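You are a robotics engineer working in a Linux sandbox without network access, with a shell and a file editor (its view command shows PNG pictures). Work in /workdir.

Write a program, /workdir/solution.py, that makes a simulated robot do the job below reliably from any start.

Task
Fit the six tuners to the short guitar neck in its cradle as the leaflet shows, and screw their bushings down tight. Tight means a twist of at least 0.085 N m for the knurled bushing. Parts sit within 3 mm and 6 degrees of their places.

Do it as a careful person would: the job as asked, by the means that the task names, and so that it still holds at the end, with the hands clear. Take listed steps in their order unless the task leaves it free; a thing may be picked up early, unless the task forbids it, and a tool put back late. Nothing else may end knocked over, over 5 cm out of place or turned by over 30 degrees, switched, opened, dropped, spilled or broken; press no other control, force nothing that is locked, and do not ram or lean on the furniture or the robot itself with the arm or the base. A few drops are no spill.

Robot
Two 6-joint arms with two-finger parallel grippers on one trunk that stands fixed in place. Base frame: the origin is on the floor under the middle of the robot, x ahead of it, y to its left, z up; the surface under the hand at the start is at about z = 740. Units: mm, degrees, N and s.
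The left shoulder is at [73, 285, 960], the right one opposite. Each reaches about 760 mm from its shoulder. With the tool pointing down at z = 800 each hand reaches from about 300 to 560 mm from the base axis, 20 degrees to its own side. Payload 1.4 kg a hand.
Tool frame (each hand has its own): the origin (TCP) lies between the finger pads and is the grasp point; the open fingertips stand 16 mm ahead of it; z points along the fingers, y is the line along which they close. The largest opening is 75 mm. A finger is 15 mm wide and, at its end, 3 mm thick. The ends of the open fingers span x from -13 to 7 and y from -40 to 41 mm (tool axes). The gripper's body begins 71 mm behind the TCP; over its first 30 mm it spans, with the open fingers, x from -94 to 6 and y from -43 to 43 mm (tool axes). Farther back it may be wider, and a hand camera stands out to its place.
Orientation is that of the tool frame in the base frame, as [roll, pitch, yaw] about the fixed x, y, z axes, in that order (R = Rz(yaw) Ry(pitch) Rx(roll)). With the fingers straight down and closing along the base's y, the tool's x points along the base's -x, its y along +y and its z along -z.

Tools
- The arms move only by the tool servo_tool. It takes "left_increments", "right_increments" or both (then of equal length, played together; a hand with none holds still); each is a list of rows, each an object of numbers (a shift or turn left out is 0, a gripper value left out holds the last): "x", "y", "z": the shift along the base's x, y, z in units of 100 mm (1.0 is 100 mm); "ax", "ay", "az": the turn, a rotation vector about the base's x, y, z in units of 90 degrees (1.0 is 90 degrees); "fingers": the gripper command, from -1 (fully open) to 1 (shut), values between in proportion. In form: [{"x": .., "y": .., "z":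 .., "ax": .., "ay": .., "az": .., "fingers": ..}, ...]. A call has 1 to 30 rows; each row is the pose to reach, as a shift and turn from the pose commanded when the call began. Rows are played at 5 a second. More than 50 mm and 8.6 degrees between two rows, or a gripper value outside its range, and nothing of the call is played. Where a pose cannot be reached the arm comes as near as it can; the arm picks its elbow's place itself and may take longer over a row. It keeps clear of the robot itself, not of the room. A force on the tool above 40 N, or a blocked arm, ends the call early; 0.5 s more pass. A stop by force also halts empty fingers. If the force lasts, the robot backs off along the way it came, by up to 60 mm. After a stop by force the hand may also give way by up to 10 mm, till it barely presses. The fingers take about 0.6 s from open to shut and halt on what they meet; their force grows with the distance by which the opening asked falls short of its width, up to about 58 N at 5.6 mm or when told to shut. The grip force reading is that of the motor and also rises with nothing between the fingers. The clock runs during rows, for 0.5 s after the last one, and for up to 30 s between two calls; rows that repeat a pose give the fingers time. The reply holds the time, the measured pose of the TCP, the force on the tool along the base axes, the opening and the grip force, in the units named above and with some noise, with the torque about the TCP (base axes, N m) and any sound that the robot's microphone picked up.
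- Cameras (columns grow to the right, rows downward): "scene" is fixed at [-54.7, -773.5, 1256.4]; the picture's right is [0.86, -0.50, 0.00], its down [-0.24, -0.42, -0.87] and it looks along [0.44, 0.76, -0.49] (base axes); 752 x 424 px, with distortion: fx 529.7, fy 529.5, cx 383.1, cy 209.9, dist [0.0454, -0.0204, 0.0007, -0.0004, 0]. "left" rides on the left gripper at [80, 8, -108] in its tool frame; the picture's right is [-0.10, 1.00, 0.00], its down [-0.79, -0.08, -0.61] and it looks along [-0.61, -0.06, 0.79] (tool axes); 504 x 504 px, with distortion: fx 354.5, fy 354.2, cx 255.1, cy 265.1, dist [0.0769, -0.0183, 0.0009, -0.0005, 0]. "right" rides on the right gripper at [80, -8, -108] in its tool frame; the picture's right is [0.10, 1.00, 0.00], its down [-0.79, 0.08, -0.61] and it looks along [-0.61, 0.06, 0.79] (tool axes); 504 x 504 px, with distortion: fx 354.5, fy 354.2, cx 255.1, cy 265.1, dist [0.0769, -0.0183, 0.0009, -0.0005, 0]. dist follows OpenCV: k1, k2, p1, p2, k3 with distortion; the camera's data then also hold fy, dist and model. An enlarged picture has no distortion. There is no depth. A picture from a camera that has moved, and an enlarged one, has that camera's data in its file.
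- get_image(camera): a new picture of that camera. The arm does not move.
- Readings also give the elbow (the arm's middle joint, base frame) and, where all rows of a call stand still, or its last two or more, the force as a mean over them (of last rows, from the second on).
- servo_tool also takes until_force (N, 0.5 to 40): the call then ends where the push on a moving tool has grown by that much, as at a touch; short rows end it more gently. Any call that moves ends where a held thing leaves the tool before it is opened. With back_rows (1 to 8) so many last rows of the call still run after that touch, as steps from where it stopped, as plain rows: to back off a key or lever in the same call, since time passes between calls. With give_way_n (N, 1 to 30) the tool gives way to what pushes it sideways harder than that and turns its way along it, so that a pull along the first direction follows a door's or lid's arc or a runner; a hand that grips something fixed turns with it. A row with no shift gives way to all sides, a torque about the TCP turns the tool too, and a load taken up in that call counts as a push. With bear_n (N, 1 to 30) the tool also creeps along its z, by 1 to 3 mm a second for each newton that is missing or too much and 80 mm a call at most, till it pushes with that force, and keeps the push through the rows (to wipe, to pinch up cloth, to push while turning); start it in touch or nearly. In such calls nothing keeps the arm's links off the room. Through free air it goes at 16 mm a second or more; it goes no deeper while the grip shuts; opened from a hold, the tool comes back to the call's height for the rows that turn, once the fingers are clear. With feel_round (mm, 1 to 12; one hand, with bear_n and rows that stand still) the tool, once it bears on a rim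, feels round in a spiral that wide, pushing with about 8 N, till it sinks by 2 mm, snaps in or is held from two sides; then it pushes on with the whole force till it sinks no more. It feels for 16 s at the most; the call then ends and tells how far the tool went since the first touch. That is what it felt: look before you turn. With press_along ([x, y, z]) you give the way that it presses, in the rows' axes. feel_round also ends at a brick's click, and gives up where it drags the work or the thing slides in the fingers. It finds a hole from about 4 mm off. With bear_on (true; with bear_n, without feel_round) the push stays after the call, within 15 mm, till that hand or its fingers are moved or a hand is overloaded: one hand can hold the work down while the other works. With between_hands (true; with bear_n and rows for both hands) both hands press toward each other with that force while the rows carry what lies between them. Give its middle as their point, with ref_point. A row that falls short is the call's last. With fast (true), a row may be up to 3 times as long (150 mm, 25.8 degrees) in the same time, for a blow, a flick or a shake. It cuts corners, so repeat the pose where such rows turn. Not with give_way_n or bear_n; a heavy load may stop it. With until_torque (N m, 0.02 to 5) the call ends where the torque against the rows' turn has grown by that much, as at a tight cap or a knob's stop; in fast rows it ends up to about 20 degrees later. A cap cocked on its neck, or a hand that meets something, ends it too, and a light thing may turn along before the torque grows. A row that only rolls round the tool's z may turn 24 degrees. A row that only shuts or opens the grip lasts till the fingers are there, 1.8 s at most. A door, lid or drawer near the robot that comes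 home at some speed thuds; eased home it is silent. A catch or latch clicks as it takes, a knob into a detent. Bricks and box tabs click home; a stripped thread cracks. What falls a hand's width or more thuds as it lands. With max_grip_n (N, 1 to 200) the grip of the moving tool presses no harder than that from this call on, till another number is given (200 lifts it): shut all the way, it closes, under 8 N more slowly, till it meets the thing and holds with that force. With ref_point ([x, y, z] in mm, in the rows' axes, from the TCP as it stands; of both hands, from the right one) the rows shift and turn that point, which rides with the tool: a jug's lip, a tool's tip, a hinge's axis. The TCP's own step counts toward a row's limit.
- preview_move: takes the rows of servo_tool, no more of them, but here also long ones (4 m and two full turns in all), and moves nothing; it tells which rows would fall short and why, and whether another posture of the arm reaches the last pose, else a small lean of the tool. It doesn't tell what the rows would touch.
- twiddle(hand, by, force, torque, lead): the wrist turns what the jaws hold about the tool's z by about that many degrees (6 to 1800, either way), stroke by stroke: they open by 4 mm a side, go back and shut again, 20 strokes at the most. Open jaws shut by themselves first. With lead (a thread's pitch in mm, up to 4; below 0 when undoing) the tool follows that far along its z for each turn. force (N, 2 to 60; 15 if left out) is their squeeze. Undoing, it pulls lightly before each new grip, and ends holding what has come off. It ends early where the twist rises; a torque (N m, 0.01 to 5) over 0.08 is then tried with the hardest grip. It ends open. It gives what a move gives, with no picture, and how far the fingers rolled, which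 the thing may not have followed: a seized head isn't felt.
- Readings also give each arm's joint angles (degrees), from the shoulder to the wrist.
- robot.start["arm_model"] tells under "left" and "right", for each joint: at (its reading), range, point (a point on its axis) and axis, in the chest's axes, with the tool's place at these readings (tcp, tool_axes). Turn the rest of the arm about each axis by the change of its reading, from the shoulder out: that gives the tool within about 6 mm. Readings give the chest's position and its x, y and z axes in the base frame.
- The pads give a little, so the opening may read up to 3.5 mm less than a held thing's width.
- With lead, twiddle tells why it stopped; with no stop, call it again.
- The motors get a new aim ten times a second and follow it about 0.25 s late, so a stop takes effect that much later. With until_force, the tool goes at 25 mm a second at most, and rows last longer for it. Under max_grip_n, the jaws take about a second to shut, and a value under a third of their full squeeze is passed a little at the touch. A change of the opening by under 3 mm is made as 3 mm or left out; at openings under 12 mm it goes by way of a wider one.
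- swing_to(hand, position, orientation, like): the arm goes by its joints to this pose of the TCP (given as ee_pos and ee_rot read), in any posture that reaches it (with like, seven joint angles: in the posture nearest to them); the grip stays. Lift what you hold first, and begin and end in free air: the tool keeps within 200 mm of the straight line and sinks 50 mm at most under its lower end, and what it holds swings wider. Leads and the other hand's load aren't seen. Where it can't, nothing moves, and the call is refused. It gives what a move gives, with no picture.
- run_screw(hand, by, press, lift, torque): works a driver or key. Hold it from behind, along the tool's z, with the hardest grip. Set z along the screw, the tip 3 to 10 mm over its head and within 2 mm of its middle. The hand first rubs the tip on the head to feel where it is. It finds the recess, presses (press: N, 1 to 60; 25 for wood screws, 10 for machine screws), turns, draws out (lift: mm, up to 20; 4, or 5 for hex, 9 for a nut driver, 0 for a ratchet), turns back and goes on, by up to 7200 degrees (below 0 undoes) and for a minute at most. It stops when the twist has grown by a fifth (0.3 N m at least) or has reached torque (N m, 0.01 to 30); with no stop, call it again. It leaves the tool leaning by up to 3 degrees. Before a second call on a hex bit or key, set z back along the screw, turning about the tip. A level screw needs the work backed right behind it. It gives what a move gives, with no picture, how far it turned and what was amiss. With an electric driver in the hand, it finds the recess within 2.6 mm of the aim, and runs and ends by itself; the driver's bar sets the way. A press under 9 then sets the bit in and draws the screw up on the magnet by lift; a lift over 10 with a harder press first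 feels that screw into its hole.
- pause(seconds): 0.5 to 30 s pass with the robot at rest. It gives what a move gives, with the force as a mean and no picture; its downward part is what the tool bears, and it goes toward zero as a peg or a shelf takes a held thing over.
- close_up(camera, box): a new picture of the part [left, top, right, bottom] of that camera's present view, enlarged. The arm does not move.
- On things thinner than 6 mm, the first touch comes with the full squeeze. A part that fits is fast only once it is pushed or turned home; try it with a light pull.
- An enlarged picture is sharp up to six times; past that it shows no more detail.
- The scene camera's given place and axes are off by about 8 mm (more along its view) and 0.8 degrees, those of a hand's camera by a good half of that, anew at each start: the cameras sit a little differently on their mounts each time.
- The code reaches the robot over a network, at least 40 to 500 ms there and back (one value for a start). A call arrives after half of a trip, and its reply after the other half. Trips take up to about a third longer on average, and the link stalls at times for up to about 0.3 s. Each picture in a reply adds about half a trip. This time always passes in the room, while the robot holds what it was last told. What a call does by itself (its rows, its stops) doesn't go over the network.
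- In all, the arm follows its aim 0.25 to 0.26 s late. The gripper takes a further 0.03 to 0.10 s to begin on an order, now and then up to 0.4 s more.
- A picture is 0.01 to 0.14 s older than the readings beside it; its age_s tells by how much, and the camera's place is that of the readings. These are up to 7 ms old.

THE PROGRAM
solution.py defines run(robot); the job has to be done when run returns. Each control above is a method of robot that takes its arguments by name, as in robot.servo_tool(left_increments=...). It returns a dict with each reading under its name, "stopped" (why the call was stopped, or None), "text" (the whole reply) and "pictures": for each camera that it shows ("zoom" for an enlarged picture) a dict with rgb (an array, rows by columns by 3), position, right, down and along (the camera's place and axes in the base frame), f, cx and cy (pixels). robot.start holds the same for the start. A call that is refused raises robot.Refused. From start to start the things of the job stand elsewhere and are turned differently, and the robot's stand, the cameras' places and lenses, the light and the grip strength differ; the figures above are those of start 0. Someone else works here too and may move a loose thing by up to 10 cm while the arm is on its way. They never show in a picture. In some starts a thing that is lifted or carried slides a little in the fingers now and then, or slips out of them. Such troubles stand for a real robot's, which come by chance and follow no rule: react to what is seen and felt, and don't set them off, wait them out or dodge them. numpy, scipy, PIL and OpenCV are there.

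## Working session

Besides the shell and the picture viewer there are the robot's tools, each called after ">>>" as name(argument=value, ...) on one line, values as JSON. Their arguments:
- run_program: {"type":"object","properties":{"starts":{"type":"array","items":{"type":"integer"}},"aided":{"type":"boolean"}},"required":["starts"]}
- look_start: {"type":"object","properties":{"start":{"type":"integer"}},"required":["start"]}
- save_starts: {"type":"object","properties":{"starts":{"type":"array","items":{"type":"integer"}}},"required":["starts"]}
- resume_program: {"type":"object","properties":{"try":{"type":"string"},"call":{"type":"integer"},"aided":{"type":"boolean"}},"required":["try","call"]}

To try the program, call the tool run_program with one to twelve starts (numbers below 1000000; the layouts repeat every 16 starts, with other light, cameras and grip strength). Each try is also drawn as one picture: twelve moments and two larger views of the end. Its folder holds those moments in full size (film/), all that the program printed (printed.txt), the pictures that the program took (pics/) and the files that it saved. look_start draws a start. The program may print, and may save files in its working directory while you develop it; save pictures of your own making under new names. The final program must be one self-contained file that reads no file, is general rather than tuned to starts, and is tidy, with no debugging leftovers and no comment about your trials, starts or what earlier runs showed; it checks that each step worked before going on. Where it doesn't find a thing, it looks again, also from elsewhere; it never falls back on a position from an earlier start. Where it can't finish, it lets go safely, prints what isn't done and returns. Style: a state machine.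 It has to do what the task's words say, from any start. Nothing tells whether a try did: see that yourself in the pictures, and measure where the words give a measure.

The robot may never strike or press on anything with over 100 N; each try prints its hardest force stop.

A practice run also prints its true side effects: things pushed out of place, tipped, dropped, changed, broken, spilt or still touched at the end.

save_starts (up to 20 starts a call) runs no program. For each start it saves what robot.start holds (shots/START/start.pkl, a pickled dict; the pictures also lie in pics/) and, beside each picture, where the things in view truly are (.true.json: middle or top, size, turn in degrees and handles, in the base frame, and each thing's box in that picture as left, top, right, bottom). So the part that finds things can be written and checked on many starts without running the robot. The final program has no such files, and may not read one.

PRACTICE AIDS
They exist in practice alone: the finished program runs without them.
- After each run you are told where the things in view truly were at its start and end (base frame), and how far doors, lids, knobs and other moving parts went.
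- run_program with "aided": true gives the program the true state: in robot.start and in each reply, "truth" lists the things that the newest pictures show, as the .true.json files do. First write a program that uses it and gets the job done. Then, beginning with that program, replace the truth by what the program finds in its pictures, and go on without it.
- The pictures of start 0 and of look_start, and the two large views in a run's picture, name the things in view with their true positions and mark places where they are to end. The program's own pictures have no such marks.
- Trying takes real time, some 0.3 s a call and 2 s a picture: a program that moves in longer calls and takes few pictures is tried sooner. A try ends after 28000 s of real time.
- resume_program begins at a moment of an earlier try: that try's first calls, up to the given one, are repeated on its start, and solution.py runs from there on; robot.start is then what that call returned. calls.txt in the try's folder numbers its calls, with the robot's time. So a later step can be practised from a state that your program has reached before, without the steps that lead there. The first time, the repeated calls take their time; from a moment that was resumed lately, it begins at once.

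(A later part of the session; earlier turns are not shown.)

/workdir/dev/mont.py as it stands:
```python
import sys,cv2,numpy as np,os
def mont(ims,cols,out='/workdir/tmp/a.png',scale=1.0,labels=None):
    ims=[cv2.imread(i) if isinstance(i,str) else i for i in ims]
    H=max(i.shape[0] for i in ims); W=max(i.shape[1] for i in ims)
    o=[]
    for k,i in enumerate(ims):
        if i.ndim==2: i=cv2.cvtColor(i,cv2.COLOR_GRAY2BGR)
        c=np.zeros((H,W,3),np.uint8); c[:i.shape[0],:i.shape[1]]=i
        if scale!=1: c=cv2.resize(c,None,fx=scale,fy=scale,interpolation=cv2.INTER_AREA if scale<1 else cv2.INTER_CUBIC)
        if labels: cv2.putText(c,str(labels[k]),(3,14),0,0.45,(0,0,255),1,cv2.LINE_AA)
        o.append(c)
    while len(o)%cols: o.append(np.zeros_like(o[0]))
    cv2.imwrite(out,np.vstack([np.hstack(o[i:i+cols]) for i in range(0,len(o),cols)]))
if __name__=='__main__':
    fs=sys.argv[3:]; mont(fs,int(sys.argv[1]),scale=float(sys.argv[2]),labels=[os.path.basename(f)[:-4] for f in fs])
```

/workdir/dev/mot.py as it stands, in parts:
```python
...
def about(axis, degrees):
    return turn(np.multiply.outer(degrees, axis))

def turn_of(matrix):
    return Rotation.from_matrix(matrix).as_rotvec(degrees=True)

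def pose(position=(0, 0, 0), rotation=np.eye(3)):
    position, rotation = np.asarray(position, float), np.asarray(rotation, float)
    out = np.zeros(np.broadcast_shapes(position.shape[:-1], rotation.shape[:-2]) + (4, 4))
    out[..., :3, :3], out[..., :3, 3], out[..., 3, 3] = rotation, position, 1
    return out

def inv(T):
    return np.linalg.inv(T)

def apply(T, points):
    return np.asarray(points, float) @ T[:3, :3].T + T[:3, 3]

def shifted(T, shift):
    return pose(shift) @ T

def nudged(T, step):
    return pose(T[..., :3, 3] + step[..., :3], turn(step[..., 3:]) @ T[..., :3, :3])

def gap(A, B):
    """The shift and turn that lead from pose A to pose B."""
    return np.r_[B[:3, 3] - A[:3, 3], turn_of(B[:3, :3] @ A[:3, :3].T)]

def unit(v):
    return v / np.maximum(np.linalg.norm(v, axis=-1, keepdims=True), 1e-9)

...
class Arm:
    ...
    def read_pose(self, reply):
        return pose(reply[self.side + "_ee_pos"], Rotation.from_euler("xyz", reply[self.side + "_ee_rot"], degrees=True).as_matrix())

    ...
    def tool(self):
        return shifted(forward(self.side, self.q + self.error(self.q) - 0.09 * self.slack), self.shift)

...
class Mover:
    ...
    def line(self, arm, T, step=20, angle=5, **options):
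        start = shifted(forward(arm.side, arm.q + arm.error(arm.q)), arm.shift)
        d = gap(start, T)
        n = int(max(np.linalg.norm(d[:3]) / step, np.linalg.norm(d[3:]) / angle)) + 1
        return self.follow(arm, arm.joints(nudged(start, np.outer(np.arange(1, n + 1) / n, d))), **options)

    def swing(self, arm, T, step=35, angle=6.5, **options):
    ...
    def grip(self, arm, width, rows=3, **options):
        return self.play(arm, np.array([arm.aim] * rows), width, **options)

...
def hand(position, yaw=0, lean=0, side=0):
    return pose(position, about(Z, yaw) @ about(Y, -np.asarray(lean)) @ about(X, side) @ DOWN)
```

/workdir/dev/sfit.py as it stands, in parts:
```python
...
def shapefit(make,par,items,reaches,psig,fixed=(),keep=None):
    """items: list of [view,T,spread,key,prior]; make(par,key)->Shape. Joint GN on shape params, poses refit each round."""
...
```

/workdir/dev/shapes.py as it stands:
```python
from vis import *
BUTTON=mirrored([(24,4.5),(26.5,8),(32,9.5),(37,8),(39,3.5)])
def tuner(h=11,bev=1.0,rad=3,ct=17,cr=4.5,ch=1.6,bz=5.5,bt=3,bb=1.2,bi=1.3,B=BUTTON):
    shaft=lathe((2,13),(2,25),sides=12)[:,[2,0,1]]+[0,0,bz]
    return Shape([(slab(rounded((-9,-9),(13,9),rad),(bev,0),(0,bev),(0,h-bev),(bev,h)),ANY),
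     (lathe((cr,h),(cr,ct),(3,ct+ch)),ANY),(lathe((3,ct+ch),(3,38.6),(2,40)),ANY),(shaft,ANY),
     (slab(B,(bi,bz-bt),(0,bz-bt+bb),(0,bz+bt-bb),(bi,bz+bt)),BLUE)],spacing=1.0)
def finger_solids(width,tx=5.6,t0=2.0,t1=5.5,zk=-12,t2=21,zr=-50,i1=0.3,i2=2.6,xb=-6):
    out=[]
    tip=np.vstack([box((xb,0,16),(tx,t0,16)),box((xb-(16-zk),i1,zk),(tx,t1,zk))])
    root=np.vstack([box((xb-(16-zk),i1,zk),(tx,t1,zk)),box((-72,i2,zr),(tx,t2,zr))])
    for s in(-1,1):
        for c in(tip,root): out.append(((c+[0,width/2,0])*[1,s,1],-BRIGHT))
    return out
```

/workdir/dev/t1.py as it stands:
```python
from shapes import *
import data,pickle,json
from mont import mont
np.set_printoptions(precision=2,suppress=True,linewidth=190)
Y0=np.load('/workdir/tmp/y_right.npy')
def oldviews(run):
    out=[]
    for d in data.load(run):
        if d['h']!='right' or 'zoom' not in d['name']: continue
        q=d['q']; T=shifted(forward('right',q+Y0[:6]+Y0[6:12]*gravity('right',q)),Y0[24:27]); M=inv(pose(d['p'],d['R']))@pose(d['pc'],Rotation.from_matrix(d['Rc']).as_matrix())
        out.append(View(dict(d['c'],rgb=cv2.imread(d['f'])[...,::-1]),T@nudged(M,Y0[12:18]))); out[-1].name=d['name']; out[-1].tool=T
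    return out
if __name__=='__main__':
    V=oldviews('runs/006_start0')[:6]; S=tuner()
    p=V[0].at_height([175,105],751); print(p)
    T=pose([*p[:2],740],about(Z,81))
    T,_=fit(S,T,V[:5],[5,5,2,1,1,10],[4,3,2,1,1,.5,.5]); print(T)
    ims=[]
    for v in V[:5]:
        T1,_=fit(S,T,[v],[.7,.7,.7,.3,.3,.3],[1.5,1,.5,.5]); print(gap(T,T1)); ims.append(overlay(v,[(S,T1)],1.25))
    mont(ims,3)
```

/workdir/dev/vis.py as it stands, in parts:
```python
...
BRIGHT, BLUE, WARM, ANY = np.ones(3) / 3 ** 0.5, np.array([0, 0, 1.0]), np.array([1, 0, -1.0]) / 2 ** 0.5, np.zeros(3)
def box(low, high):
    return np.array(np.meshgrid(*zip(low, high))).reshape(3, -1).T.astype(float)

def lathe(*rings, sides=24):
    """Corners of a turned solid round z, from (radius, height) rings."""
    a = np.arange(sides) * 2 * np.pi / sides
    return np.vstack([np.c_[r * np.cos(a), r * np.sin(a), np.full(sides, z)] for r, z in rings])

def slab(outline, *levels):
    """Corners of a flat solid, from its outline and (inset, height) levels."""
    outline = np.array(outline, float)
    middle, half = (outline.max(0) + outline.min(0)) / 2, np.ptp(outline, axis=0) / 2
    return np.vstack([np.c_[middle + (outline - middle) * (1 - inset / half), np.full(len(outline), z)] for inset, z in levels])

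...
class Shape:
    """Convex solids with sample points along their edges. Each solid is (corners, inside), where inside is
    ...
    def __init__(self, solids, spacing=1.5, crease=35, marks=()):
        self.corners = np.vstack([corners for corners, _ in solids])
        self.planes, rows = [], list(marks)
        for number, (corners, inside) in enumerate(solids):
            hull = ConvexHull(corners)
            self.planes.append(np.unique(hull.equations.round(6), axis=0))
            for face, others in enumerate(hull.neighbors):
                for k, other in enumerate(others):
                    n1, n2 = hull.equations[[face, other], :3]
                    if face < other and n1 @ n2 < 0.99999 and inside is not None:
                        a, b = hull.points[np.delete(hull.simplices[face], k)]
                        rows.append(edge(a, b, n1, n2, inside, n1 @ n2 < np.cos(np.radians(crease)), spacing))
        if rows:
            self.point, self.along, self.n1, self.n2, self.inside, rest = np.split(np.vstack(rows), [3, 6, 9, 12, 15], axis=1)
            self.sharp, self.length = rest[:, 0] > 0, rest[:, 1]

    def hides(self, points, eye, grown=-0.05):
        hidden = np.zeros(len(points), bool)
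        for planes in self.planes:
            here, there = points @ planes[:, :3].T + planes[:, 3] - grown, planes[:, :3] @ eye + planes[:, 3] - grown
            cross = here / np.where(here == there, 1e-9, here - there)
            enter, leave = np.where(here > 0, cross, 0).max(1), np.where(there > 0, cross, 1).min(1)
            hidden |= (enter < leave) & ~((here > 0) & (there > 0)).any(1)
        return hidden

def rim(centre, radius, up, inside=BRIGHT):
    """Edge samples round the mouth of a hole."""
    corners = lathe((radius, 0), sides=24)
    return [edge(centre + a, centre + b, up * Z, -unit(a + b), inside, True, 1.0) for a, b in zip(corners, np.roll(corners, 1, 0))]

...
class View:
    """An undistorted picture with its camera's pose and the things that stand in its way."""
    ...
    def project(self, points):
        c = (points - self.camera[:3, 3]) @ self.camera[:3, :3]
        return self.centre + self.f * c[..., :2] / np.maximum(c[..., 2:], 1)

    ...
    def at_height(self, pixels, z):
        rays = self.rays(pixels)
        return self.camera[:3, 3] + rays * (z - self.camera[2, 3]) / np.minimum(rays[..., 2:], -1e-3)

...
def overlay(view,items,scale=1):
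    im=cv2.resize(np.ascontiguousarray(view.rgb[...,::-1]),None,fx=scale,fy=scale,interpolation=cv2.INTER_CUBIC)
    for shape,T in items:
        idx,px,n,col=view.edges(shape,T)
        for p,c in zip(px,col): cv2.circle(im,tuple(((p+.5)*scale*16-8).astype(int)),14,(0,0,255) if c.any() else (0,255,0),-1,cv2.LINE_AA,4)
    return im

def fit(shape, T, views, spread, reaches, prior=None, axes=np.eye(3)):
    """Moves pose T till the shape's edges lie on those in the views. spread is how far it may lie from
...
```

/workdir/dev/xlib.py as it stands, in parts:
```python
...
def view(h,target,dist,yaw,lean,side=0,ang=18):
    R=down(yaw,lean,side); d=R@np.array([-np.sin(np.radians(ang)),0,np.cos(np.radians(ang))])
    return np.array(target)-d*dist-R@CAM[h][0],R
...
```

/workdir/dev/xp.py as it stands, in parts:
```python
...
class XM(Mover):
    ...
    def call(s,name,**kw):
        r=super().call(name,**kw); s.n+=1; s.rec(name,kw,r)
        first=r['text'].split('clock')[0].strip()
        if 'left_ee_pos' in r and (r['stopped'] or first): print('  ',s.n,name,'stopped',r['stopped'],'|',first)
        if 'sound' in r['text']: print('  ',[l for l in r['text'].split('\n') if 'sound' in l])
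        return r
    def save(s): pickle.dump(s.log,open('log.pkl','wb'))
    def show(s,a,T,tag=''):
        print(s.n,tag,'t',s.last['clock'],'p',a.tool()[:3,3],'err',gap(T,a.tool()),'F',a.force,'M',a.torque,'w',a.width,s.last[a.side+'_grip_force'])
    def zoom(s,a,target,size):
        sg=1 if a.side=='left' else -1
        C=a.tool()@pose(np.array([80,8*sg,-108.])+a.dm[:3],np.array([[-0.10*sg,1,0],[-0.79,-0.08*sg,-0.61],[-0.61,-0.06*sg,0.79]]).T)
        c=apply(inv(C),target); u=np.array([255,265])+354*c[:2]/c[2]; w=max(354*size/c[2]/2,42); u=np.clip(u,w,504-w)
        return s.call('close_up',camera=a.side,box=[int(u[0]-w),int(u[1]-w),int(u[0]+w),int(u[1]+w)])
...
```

View /workdir/tmp/a.png

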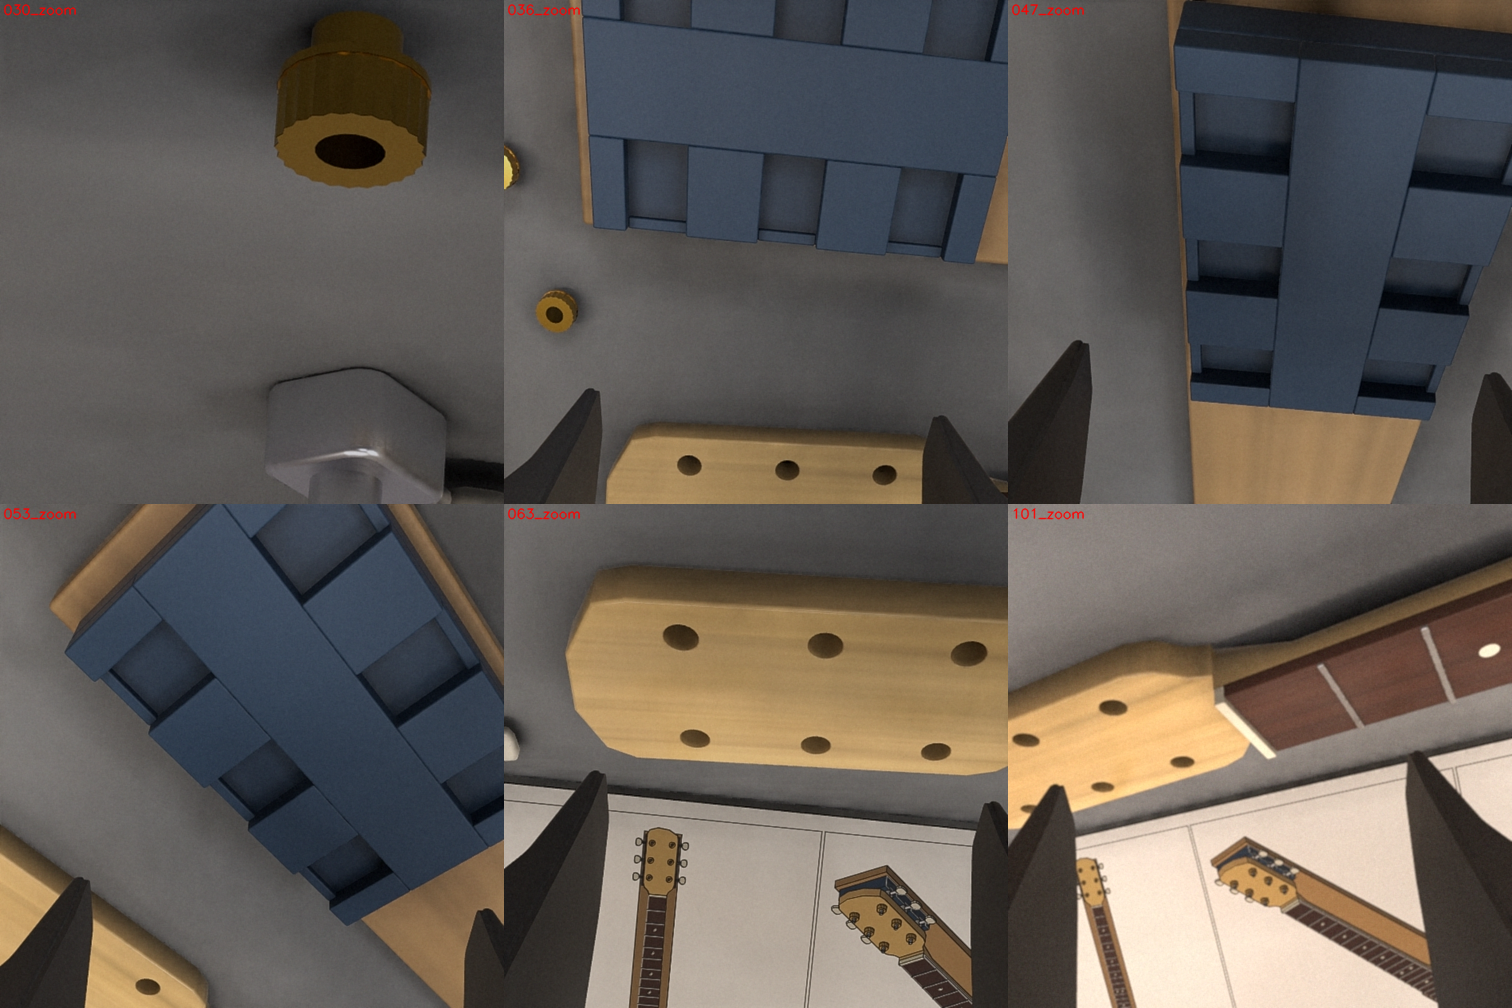

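```bash
cd /workdir; python3 - <<'E'
import re
s=open('dev/vis.py').read()
s=s.replace('''        if rows:
            self.point, self.along, self.n1, self.n2, self.inside, rest = np.split(np.vstack(rows), [3, 6, 9, 12, 15], axis=1)
''','''        if rows:
            rows = np.vstack(rows)
            sideways = 0.1 * (rows[:, 6:9] - rows[:, 9:12])
            flush = (self.depth(rows[:, :3] + sideways) > 0.05) | (self.depth(rows[:, :3] - sideways) > 0.05)
            flush[:sum(map(len, marks))] = False
            self.point, self.along, self.n1, self.n2, self.inside, rest = np.split(rows[~flush], [3, 6, 9, 12, 15], axis=1)
''')
s=s.replace('''    def hides(self''','''    def depth(self, points):
        """How far points lie inside the shape; below zero outside it."""
        return np.max([-(points @ planes[:, :3].T + planes[:, 3]).max(-1) for planes in self.planes], axis=0)

    def hides(self''')
open('dev/vis.py','w').write(s)
s=open('dev/shapes.py').read()
s=s.replace("tx=5.6,t0=2.0,t1=5.5,zk=-12,t2=21,zr=-50,i1=0.3,i2=2.6,xb=-6","tx=5.6,t0=2.74,t1=7.5,zk=-10.6,t2=23.9,zr=-50,i1=0.95,i2=5.1,xb=-6")
s+='''
COLD=unit(np.array([-1,0,0.2]))
def block(hw=41,hl=62,H=18,pw=9.6,xi=14.4,xo=37.7,dep=6,lip=4,pitch=42):
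    cuts=[-hl,-pitch-pw,-pitch+pw,-pw,pw,pitch-pw,pitch+pw,hl]
    c=-unit(np.array([1,0.3,-.3]))
    S=[box((-xi,-hl,-H),(xi,hl,0)),box((-hw,-hl,-H),(hw,hl,-dep))]+[box((-hw,a,-H),(hw,b,0)) for a,b in zip(cuts[::2],cuts[1::2])]+[box((s*xo,-hl,-H),(s*hw,hl,-lip)) for s in(-1,1)]
    return Shape([(x,c) for x in S],spacing=2.5)
def head(hr=5,hx=24,hy=42,hw=37.5,T=14,bev=1.0,a=80,b=74,c=64,d=77,e=55,f=65):
    """frame: origin on top between the middle holes, +y toward the heel"""
    outline=[(-12,-a),(-32,-b),(-hw,-c),(-hw,e),(-34,f),(-22,81),(22,81),(34,f),(hw,e),(hw,-c),(32,-b),(14,-d)]
    marks=[m for x in(-hx,hx) for y in(-hy,0,hy) for m in rim(np.array([x,y,0]),hr,1)]
    return Shape([(slab(outline,(bev,0),(0,-bev),(0,-T+bev),(bev,-T)),WARM)],spacing=3,marks=marks)
def bushing(R=7,h=12,st=4.5,sr=4.5,br=3.2,fl=0.2):
    marks=rim(np.array([0,0,h]),br,1)+rim(np.array([0,0,0]),br,-1)
    return Shape([(lathe((R+fl,st),(R,h)),-BLUE),(lathe((sr,0),(sr,st)),-BLUE)],spacing=1.0,marks=marks)
'''
open('dev/shapes.py','w').write(s)
E
cat > dev/t5.py <<'E'
from sfit import *
V=oldviews('runs/006_start0'); N={v.name[:3]:v for v in V}
B=block(); T=pose([317,-105,770]); vs=[N[k] for k in('036','041','047','053','058')]
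T,_=fit(B,T,vs,[10,10,10,3,3,3],[6,4,2,1]); print(T)
items=[[v,T,[3,3,3,1,1,1],0,T] for v in vs]
for it in items: it[1]=fit(B,T,[it[0]],it[2],[2,1,.5])[0]; print(gap(T,it[1]))
p=shapefit(lambda p,k:block(**p),dict(hw=41,hl=62,H=18,pw=9.6,xi=14.4,xo=37.7,dep=6,lip=4,pitch=42),items,[1,.6,.6],1,fixed=['pitch'])
ims=[overlay(it[0],[(block(**p),it[1])]) for it in items[:3]]
H=head(); T=pose([464.5,-93,754],about(Z,2)); vs=[N[k] for k in('063','069','036','041')]
T,_=fit(H,T,vs,[10,10,3,1,1,3],[8,6,4,2,1]); print(T)
items=[[v,T,[3,3,2,.5,.5,1],0,T] for v in vs]
for it in items: it[1]=fit(H,T,[it[0]],it[2],[2,1,.5])[0]; print(gap(T,it[1]))
p=shapefit(lambda p,k:head(**p),dict(hr=5,hx=24,hy=42,hw=37.5,T=14,bev=1.0,a=80,b=74,c=64,d=77,e=55,f=65),items,[3,2,1,.6,.6],2,fixed=['hy'])
ims+=[overlay(it[0],[(head(**p),it[1])]) for it in items[:2]]
v=N['030']; Bu=bushing(); T=pose([*v.at_height([350,150],752)[:2],740]); print(T[:3,3])
T,_=fit(Bu,T,[v],[5,5,.5,.1,.1,.1],[3,2,1,.5]);items=[[v,T,[2,2,.01,.1,.1,.1],0,T]]
p=shapefit(lambda p,k:bushing(**p),dict(R=7,h=12,st=4.5,sr=4.5,br=3.2,fl=.2),items,[1,.6,.3,.3],1,fixed=['h'])
ims+=[overlay(v,[(bushing(**p),items[0][1])])]
mont(ims,3)
E
cd dev && time (cd ..; PYTHONPATH=dev python3 dev/t5.py)
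```

```text
Traceback (most recent call last):
  File "/workdir/dev/t5.py", line 1, in <module>
    from sfit import *
  File "/workdir/dev/sfit.py", line 1, in <module>
    from t1 import *
  File "/workdir/dev/t1.py", line 1, in <module>
    from shapes import *
  File "/workdir/dev/shapes.py", line 1, in <module>
    from vis import *
  File "/workdir/dev/vis.py", line 1, in <module>
    from mot import *
  File "/workdir/dev/mot.py", line 1, in <module>
    import numpy as np, cv2
ModuleNotFoundError: No module named 'cv2'

real	0m0.454s
user	0m0.356s
sys	0m0.032s
```

View /workdir/tmp/a.png

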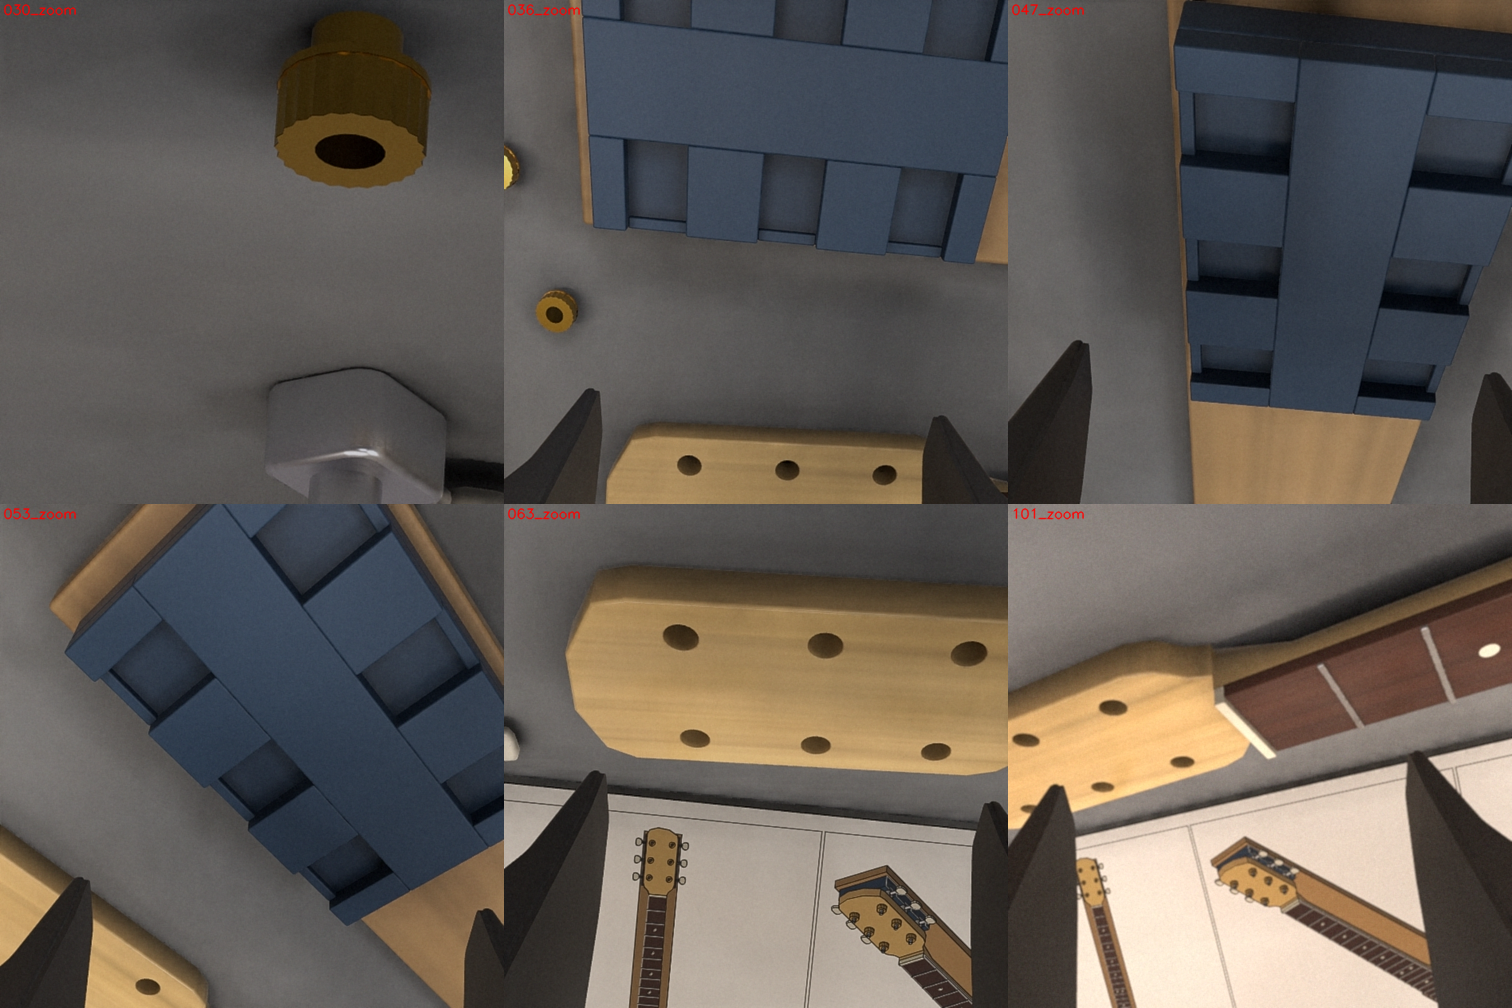

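```bash
cd /workdir; time python3 dev/t5.py
```

```text
[[   1.      0.      0.01  317.11]
 [  -0.      1.     -0.   -107.06]
 [  -0.01    0.      1.    769.76]
 [   0.      0.      0.      1.  ]]
[ 0.48  0.1  -0.52 -0.11  0.14 -0.03]
[-0.34 -0.15  0.05  0.13  0.28 -0.1 ]
[-0.27  0.26 -0.15  0.21 -0.27 -0.09]
[ 0.06  0.02 -0.32  0.05 -0.04 -0.02]
[ 0.39 -0.33 -0.39  0.35  0.29  0.11]
1 med 0.046 {'hw': np.float64(40.86), 'hl': np.float64(61.84), 'H': np.float64(18.2), 'pw': np.float64(9.55), 'xi': np.float64(14.43), 'xo': np.float64(37.52), 'dep': np.float64(6.0), 'lip': np.float64(3.97), 'pitch': 42}
0.6 med 0.037 {'hw': np.float64(40.84), 'hl': np.float64(61.81), 'H': np.float64(18.2), 'pw': np.float64(9.54), 'xi': np.float64(14.43), 'xo': np.float64(37.49), 'dep': np.float64(6.0), 'lip': np.float64(3.95), 'pitch': 42}
0.6 med 0.035 {'hw': np.float64(40.83), 'hl': np.float64(61.8), 'H': np.float64(18.2), 'pw': np.float64(9.53), 'xi': np.float64(14.43), 'xo': np.float64(37.48), 'dep': np.float64(6.0), 'lip': np.float64(3.95), 'pitch': 42}
[[  1.    -0.02   0.01 479.01]
 [  0.02   1.     0.   -95.91]
 [ -0.01  -0.     1.   750.02]
 [  0.     0.     0.     1.  ]]
[ 0.03 -0.9  -0.46 -0.01 -0.03  0.25]
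[ 0.76  0.18 -0.57  0.29 -0.34  0.52]
[ 1.09  0.69 -1.08  0.01  0.24  0.42]
[ 0.21  0.25 -0.15  0.33 -0.13  0.46]
3 med 0.205 {'hr': np.float64(5.09), 'hx': np.float64(23.93), 'hy': 42, 'hw': np.float64(37.35), 'T': np.float64(13.25), 'bev': np.float64(0.36), 'a': np.float64(78.93), 'b': np.float64(73.73), 'c': np.float64(63.28), 'd': np.float64(78.43), 'e': np.float64(55.19), 'f': np.float64(64.97)}
2 med 0.106 {'hr': np.float64(5.09), 'hx': np.float64(23.91), 'hy': 42, 'hw': np.float64(37.37), 'T': np.float64(13.08), 'bev': np.float64(0.18), 'a': np.float64(78.39), 'b': np.float64(73.65), 'c': np.float64(62.63), 'd': np.float64(79.53), 'e': np.float64(55.06), 'f': np.float64(64.88)}
1 med 0.096 {'hr': np.float64(5.1), 'hx': np.float64(23.9), 'hy': 42, 'hw': np.float64(37.38), 'T': np.float64(13.05), 'bev': np.float64(0.14), 'a': np.float64(78.26), 'b': np.float64(73.63), 'c': np.float64(62.84), 'd': np.float64(80.0), 'e': np.float64(55.54), 'f': np.float64(64.93)}
0.6 med 0.082 {'hr': np.float64(5.1), 'hx': np.float64(23.9), 'hy': 42, 'hw': np.float64(37.39), 'T': np.float64(13.08), 'bev': np.float64(0.15), 'a': np.float64(78.25), 'b': np.float64(73.64), 'c': np.float64(63.39), 'd': np.float64(80.16), 'e': np.float64(55.79), 'f': np.float64(65.04)}
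0.6 med 0.078 {'hr': np.float64(5.1), 'hx': np.float64(23.91), 'hy': 42, 'hw': np.float64(37.39), 'T': np.float64(13.07), 'bev': np.float64(0.15), 'a': np.float64(78.25), 'b': np.float64(73.63), 'c': np.float64(63.77), 'd': np.float64(80.24), 'e': np.float64(55.88), 'f': np.float64(65.1)}
[ 511.12 -293.1   740.  ]
1 med 0.475 {'R': np.float64(6.62), 'h': 12, 'st': np.float64(4.72), 'sr': np.float64(3.97), 'br': np.float64(3.06), 'fl': np.float64(0.01)}
0.6 med 0.191 {'R': np.float64(6.46), 'h': 12, 'st': np.float64(4.88), 'sr': np.float64(3.68), 'br': np.float64(3.01), 'fl': np.float64(0.06)}
0.3 med 0.100 {'R': np.float64(6.41), 'h': 12, 'st': np.float64(5.1), 'sr': np.float64(3.62), 'br': np.float64(3.01), 'fl': np.float64(0.15)}
0.3 med 0.069 {'R': np.float64(6.39), 'h': 12, 'st': np.float64(5.14), 'sr': np.float64(3.6), 'br': np.float64(3.0), 'fl': np.float64(0.17)}
real	0m5.871s
user	0m5.425s
sys	0m0.193s
```

View /workdir/tmp/a.png

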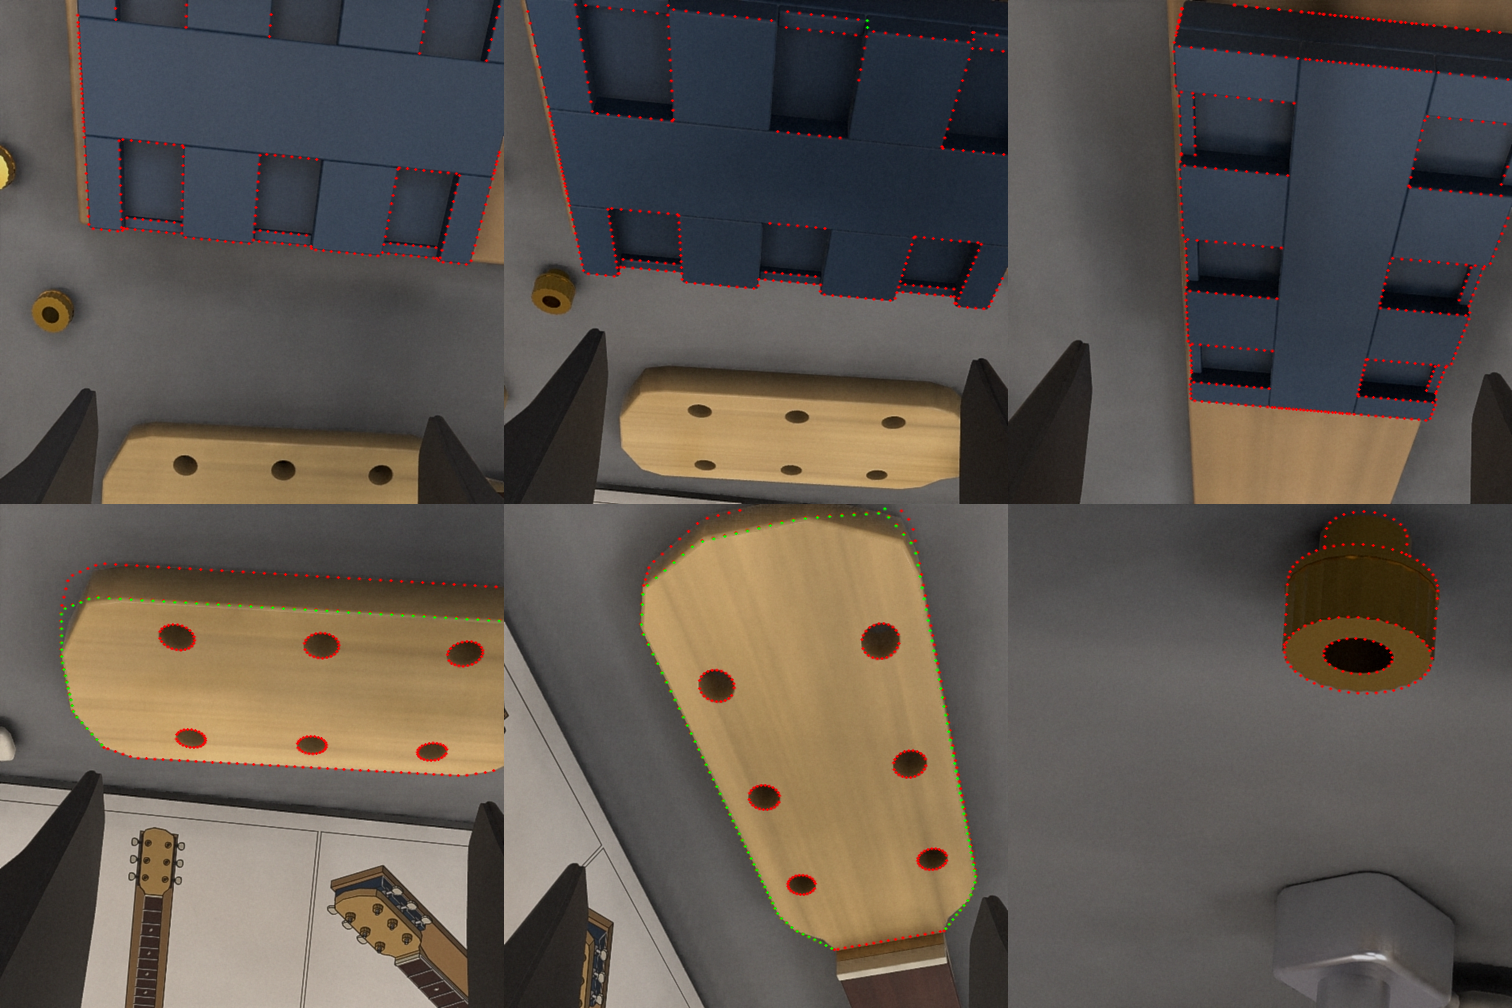

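```bash
cd /workdir; cat > dev/t6.py <<'E'
from sfit import *
V=oldviews('runs/006_start0'); N={v.name[:3]:v for v in V}
H=head(T=13.1,bev=.2); T=pose([479,-96,750],about(Z,1.2)); ims=[]
for k in('063','069','041'):
    v=N[k]; T1,_=fit(H,T,[v],[3,3,3,1,1,1],[3,2,1,.5,.5])
    g=np.stack(np.meshgrid(np.arange(-50,50,.2),np.arange(-90,100,.2)),-1); P=apply(T1,np.dstack([g,np.zeros(g.shape[:2])])); px=v.project(P).astype(np.float32)
    im=cv2.remap(np.ascontiguousarray(v.rgb[...,::-1]),px[...,0],px[...,1],cv2.INTER_CUBIC)
    for x in range(-40,50,10): cv2.line(im,((x+50)*5,0),((x+50)*5,950),(0,255,0) if x==0 else (90,90,0),1)
    for y in range(-80,100,10): cv2.line(im,(0,(y+90)*5),(500,(y+90)*5),(0,255,0) if y==0 else (90,90,0),1)
    ims.append(im)
mont(ims,3)
E
python3 dev/t6.py
```

```text
(no output)
```

View /workdir/tmp/a.png

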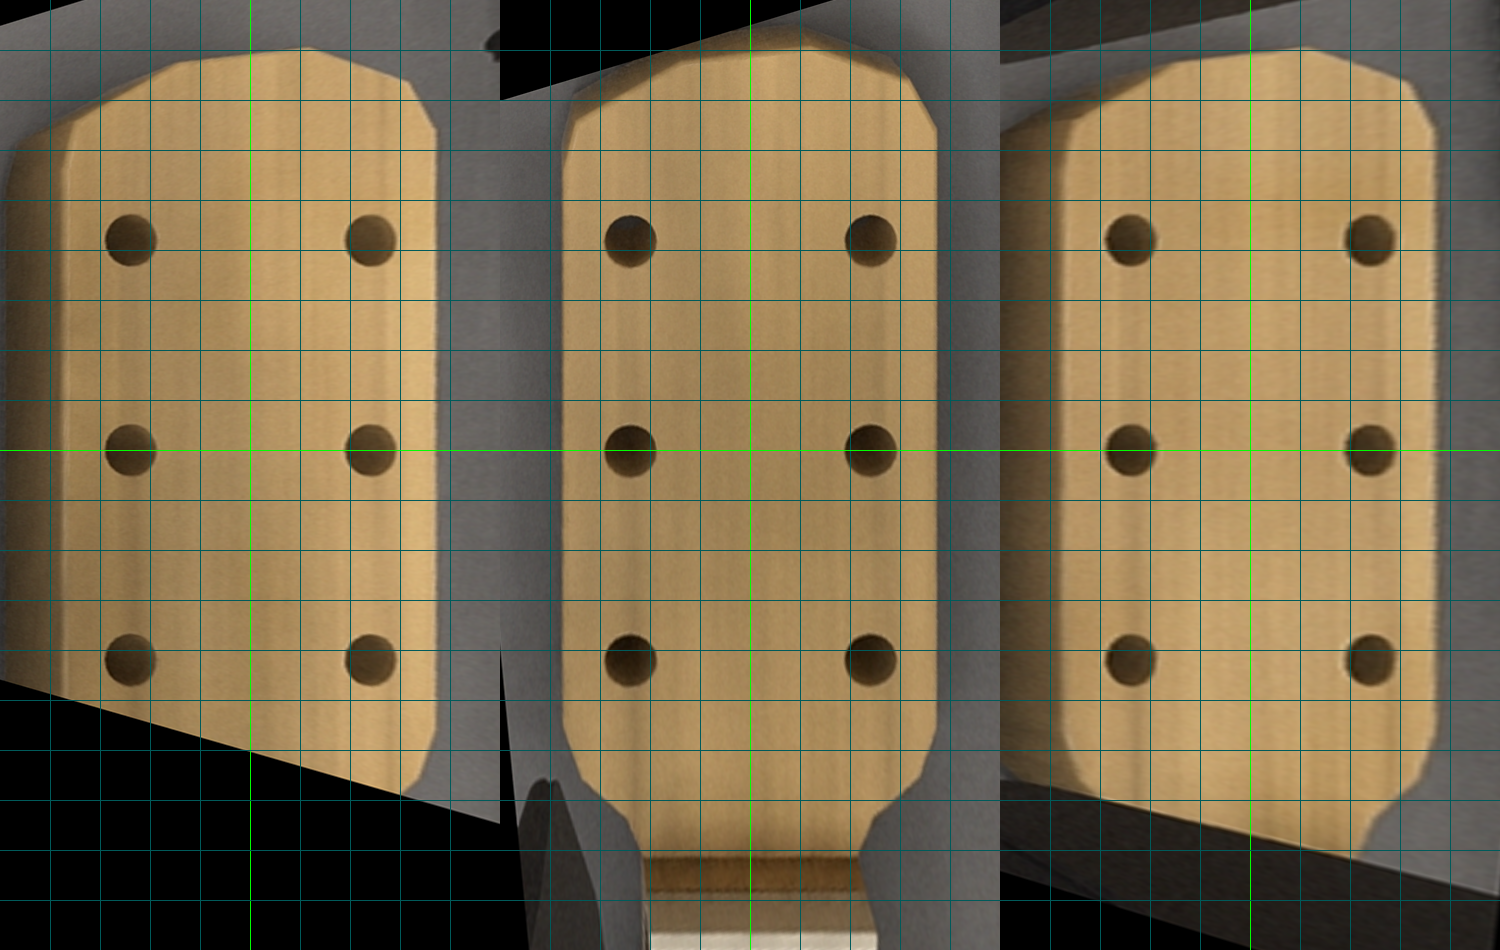

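```bash
cd /workdir; python3 - <<'E'
s=open('dev/shapes.py').read()
a=s.index('def head('); b=s.index('def bushing')
s=s[:a]+'''def head(hr=5.1,hx=24,hy=42,hw=37.4,T=13.1):
    """frame: origin on top between the middle holes, +y toward the heel"""
    outline=[(12,-80.6),(32,-73.6),(hw,-64),(hw,55.5),(34,65.5),(25,73.5),(-25,73.5),(-34,65.5),(-hw,55.5),(-hw,-56),(-35,-66),(-14,-77.4)]
    marks=[m for x in(-hx,hx) for y in(-hy,0,hy) for m in rim(np.array([x,y,0]),hr,1)]
    return Shape([(slab(outline,(0,0),(0,-T)),WARM),(box((-22,60,-T),(22,81,0)),None)],spacing=3,marks=marks)
'''+s[b:]
s=s.replace("hw=41,hl=62,H=18,pw=9.6,xi=14.4,xo=37.7,dep=6,lip=4,pitch=42","hw=40.85,hl=61.8,H=18.2,pw=9.55,xi=14.43,xo=37.5,dep=6,lip=3.95,pitch=42").replace("R=7,h=12,st=4.5,sr=4.5,br=3.2,fl=0.2","R=6.6,h=12,st=5,sr=3.8,br=3.15,fl=0.2")
open('dev/shapes.py','w').write(s)
s=open('dev/xp.py').read()
s=s.replace('from mot import *','from shapes import *')
s+='''    def view(s,a,target,size,tag=None):
        r=s.zoom(a,target,size); p=r['pictures']['zoom']
        M=inv(a.read_pose(s.last))@pose(p['position'],np.array([p['right'],p['down'],p['along']]).T)
        u,_,w=np.linalg.svd(M[:3,:3]); M[:3,:3]=u@w
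        v=View(p,a.tool()@nudged(M,a.dm),[(Shape(finger_solids(a.width)),a.tool(),1.0)]); v.truth=r.get('truth',[]); v.tool=a.tool()
        return v
    def draw(s,v,items):
        cv2.imwrite('ov_%03d.png'%s.n,overlay(v,items))
'''
open('dev/xp.py','w').write(s)
E
cat > solution.py <<'E'
import sys,os,time
sys.path.insert(0,'/workdir/dev')
from xp import *
def run(robot):
    m=XM(robot); a=m.R; l=m.L
    for x in(a,l): x.lag=np.array([0.1,0.35,0.27,0.8,0.5,0.7])
    B,H=block(),head()
    m.swing(a,hand([317,-175,870],90),hold=3)
    v=m.view(a,[317,-105,775],170); TB,_=fit(B,pose([317,-106,770]),[v],[6,6,6,2,2,2],[5,3,2,1,.5,.5]); m.draw(v,[(B,TB)]); print('block',TB[:3,3],turn_of(TB[:3,:3]))
    T=hand([317,122,761+72],-90); m.line(l,T,step=15,hold=3); m.show(l,T)
    TH=TB@pose([0,0,-6+11+13.1+40])
    def look(TH,reach):
        v=m.view(a,TH[:3,3],170); TH,_=fit(H,TH,[v],[6,6,6,2,2,2],reach); m.draw(v,[(H,TH)]); r=inv(TB)@TH
        print('head',r[:3,3],turn_of(r[:3,:3]),[(t['centre'],t['yaw'],t['foot_top_z']) for t in v.truth if 'guitar' in t['name']]); return TH,r
    for i,z in enumerate([57,53,50,46,40,30,22,17]):
        TH,r=look(TH,[10,8,5,3,2,1,.5,.5] if i==0 else [4,3,2,1,.5,.5])
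        goal=TB@pose([0,0,z]); cur=l.tool()
        d=turn_of(r[:3,:3])
        if i<2: new=pose(goal[:3,3])@pose(rotation=about(Z,-d[2]))@pose(-TH[:3,3])@cur
        else: new=shifted(cur,goal[:3,3]-TH[:3,3])
        m.line(l,new,step=2.5,hold=3); m.show(l,new); TH=l.tool()@inv(cur)@TH
    TH,r=look(TH,[4,3,2,1,.5,.5])
    m.call('get_image',camera='left')
    m.grip(l,62,4); m.line(l,shifted(l.tool(),[0,0,70])); TH,r=look(TH,[4,3,2,1,.5,.5]);m.call('get_image',camera='left')
    m.save()
E
```

```text
(no output)
```

>>> resume_program(try="014_start0", call=44, aided=true)

```text
start 0: the program ran to its end; ended at 93 s after 25 calls; force stops 0; side effects: none; picture: runs/016_start0/film.png
truly, at the start (base frame, mm): short guitar neck middle [472.0, 124.0, 753.0], turned -88.0 degrees; sealed tuner middle [332.0, -445.0, 760.0], turned -9.0 degrees; sealed tuner middle [625.0, -275.0, 760.0], turned -54.0 degrees; sealed tuner middle [337.0, -310.0, 769.0], turned 180.0 degrees; sealed tuner middle [397.0, -320.0, 769.0], turned -163.0 degrees; sealed tuner middle [207.0, -170.0, 760.0], turned -8.0 degrees; sealed tuner middle [526.0, -226.0, 760.0], turned -2.0 degrees; knurled bushing middle [215.0, -1.0, 746.0], turned -2.0 degrees; knurled bushing middle [347.0, -204.0, 746.0], turned 155.0 degrees; knurled bushing middle [331.0, -257.0, 755.0], turned -41.0 degrees; knurled bushing middle [396.0, -188.0, 746.0], turned -160.0 degrees; knurled bushing middle [525.0, -289.0, 746.0], turned -42.0 degrees; tuner board middle [357.0, -285.0, 749.0], turned -90.0 degrees; neck cradle middle [317.0, 120.0, 765.0], turned -90.0 degrees; red patch lead middle [439.0, -567.0, 743.0]; tuner leaflet middle [663.0, -21.0, 873.0], turned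 -93.0 degrees
truly, at the end (base frame, mm): short guitar neck middle [316.0, 112.0, 790.0], turned -90.0 degrees; sealed tuner middle [356.0, -105.0, 786.0], turned -90.0 degrees; sealed tuner middle [625.0, -275.0, 760.0], turned -54.0 degrees; sealed tuner middle [337.0, -310.0, 769.0], turned 180.0 degrees; sealed tuner middle [397.0, -320.0, 769.0], turned -163.0 degrees; sealed tuner middle [207.0, -170.0, 760.0], turned -8.0 degrees; sealed tuner middle [526.0, -226.0, 760.0], turned -2.0 degrees; knurled bushing middle [178.0, -236.0, 746.0], turned 95.0 degrees; knurled bushing middle [347.0, -204.0, 746.0], turned 155.0 degrees; knurled bushing middle [331.0, -257.0, 755.0], turned -41.0 degrees; knurled bushing middle [396.0, -188.0, 746.0], turned -160.0 degrees; knurled bushing middle [525.0, -289.0, 746.0], turned -42.0 degrees; neck cradle middle [317.0, 120.0, 765.0], turned -90.0 degrees; tuner board middle [357.0, -285.0, 749.0], turned -90.0 degrees; tuner leaflet middle [663.0, -21.0, 873.0], turned -93.0 degrees; red patch lead middle [439.0, -567.0, 743.0]
block [ 316.99 -106.44  770.52] [0.39 0.12 0.13]
3  t 70.8 p [317.19 119.32 835.68] err [ 0.19 -2.68  2.68 -0.14 -0.64  0.51] F [ 3.36 -3.39 -6.  ] M [-0.08  0.01 -0.03] w 46.5 57.5
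head [ 3.57 -2.21 53.27] [ 0.46 -0.86  0.69] [([318.0, 110.0, 825.0], -89.0, [811.0, 840.0])]
5  t 72.8 p [313.59 123.35 842.43] err [-2.8   1.84  3.    0.58  0.65 -0.09] F [ 1.26 -1.27 -7.43] M [-0.1  -0.06  0.  ] w 46.5 58.3
head [-3.13  0.94 58.38] [ 1.15 -0.5  -0.34] [([314.0, 114.0, 832.0], -90.0, [815.0, 849.0])]
7  t 75.0 p [316.11 121.1  837.57] err [ 0.75 -1.34  0.53 -0.04 -0.06 -0.08] F [-1.94  2.05 -3.4 ] M [-0.04  0.   -0.05] w 46.5 58.1
head [ 1.33 -1.68 54.16] [ 0.98 -0.64  0.1 ] [([317.0, 111.0, 828.0], -90.0, [811.0, 844.0])]
9  t 76.9 p [315.72 121.72 835.23] err [ 0.94 -1.09  1.81 -0.11 -0.11  0.  ] F [ 0.78 -1.25 -4.08] M [-0.06  0.01 -0.02] w 46.5 58.3
head [-0.02 -0.44 51.24] [ 1.03 -0.7   0.11] [([316.0, 112.0, 825.0], -90.0, [808.0, 841.0])]
11  t 78.9 p [316.15 121.52 829.5 ] err [ 0.42 -0.67 -0.49 -0.18 -0.19  0.12] F [-0.5   0.08 -2.91] M [-0.06  0.01  0.01] w 46.5 57.5
head [ 1.29 -0.25 46.44] [ 0.76 -0.71  0.24] [([317.0, 112.0, 819.0], -90.0, [804.0, 835.0])]
13  t 81.1 p [314.39 122.55 823.13] err [-0.46  0.74  0.06 -0.08 -0.08 -0.06] F [-0.19  0.34 -2.67] M [-0.05  0.01  0.01] w 46.5 58.3
head [ 0.04  0.89 40.5 ] [ 0.69 -0.76  0.26] [([315.0, 114.0, 813.0], -90.0, [798.0, 829.0])]
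15  t 83.5 p [313.9  122.61 812.99] err [-0.44  0.87  0.37 -0.07 -0.07 -0.05] F [ 0.41  0.31 -2.92] M [-0.06  0.04  0.01] w 46.5 57.8
head [-0.32  1.18 31.28] [ 0.41 -0.8   0.28] [([315.0, 114.0, 803.0], -90.0, [788.0, 818.0])]
17  t 85.8 p [315.05 120.89 803.83] err [ 0.86 -0.6   0.13 -0.04 -0.   -0.08] F [-0.23  0.45 -2.46] M [-0.04 -0.01  0.01] w 46.5 58.2
head [ 0.78 -0.68 23.05] [ 0.09 -0.72  0.25] [([316.0, 112.0, 794.0], -90.0, [780.0, 809.0])]
19  t 88.0 p [315.28 121.47 799.49] err [ 1.03 -0.14  1.71 -0.02 -0.05  0.08] F [ 0.65 -1.21  3.49] M [-0.17  0.08  0.02] w 46.5 58.0
head [ 0.39 -0.19 19.11] [ 0.19 -0.79  0.15] [([316.0, 112.0, 790.0], -90.0, [777.0, 804.0])]
head [ 0.46 -0.26 19.16] [ 0.17 -0.85  0.14] [([316.0, 112.0, 790.0], -90.0, [777.0, 804.0])]
```

```bash
cd /workdir; ls runs/016_start0 runs/016_start0/pics; python3 dev/mont.py 3 1 runs/016_start0/ov_00{2,4}.png runs/016_start0/ov_0{12,24}.png runs/016_start0/pics/0[3-9]*_left.png; tail -3 runs/016_start0/calls.txt
```

```text
runs/016_start0:
calls.txt
film
film.png
log.pkl
ov_002.png
ov_004.png
ov_006.png
ov_008.png
ov_010.png
ov_012.png
ov_014.png
ov_016.png
ov_018.png
ov_020.png
ov_024.png
pics
printed.txt
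solution.py

runs/016_start0/pics:
057_scene.json
057_scene.png
059_zoom.json
059_zoom.png
062_zoom.json
062_zoom.png
064_zoom.json
064_zoom.png
066_zoom.json
066_zoom.png
069_zoom.json
069_zoom.png
071_zoom.json
071_zoom.png
073_zoom.json
073_zoom.png
076_zoom.json
076_zoom.png
078_zoom.json
078_zoom.png
080_zoom.json
080_zoom.png
081_left.json
081_left.png
085_zoom.json
085_zoom.png
086_left.json
086_left.png
67 92.0 s servo_tool
68 92.2 s close_up
69 92.5 s get_image
```

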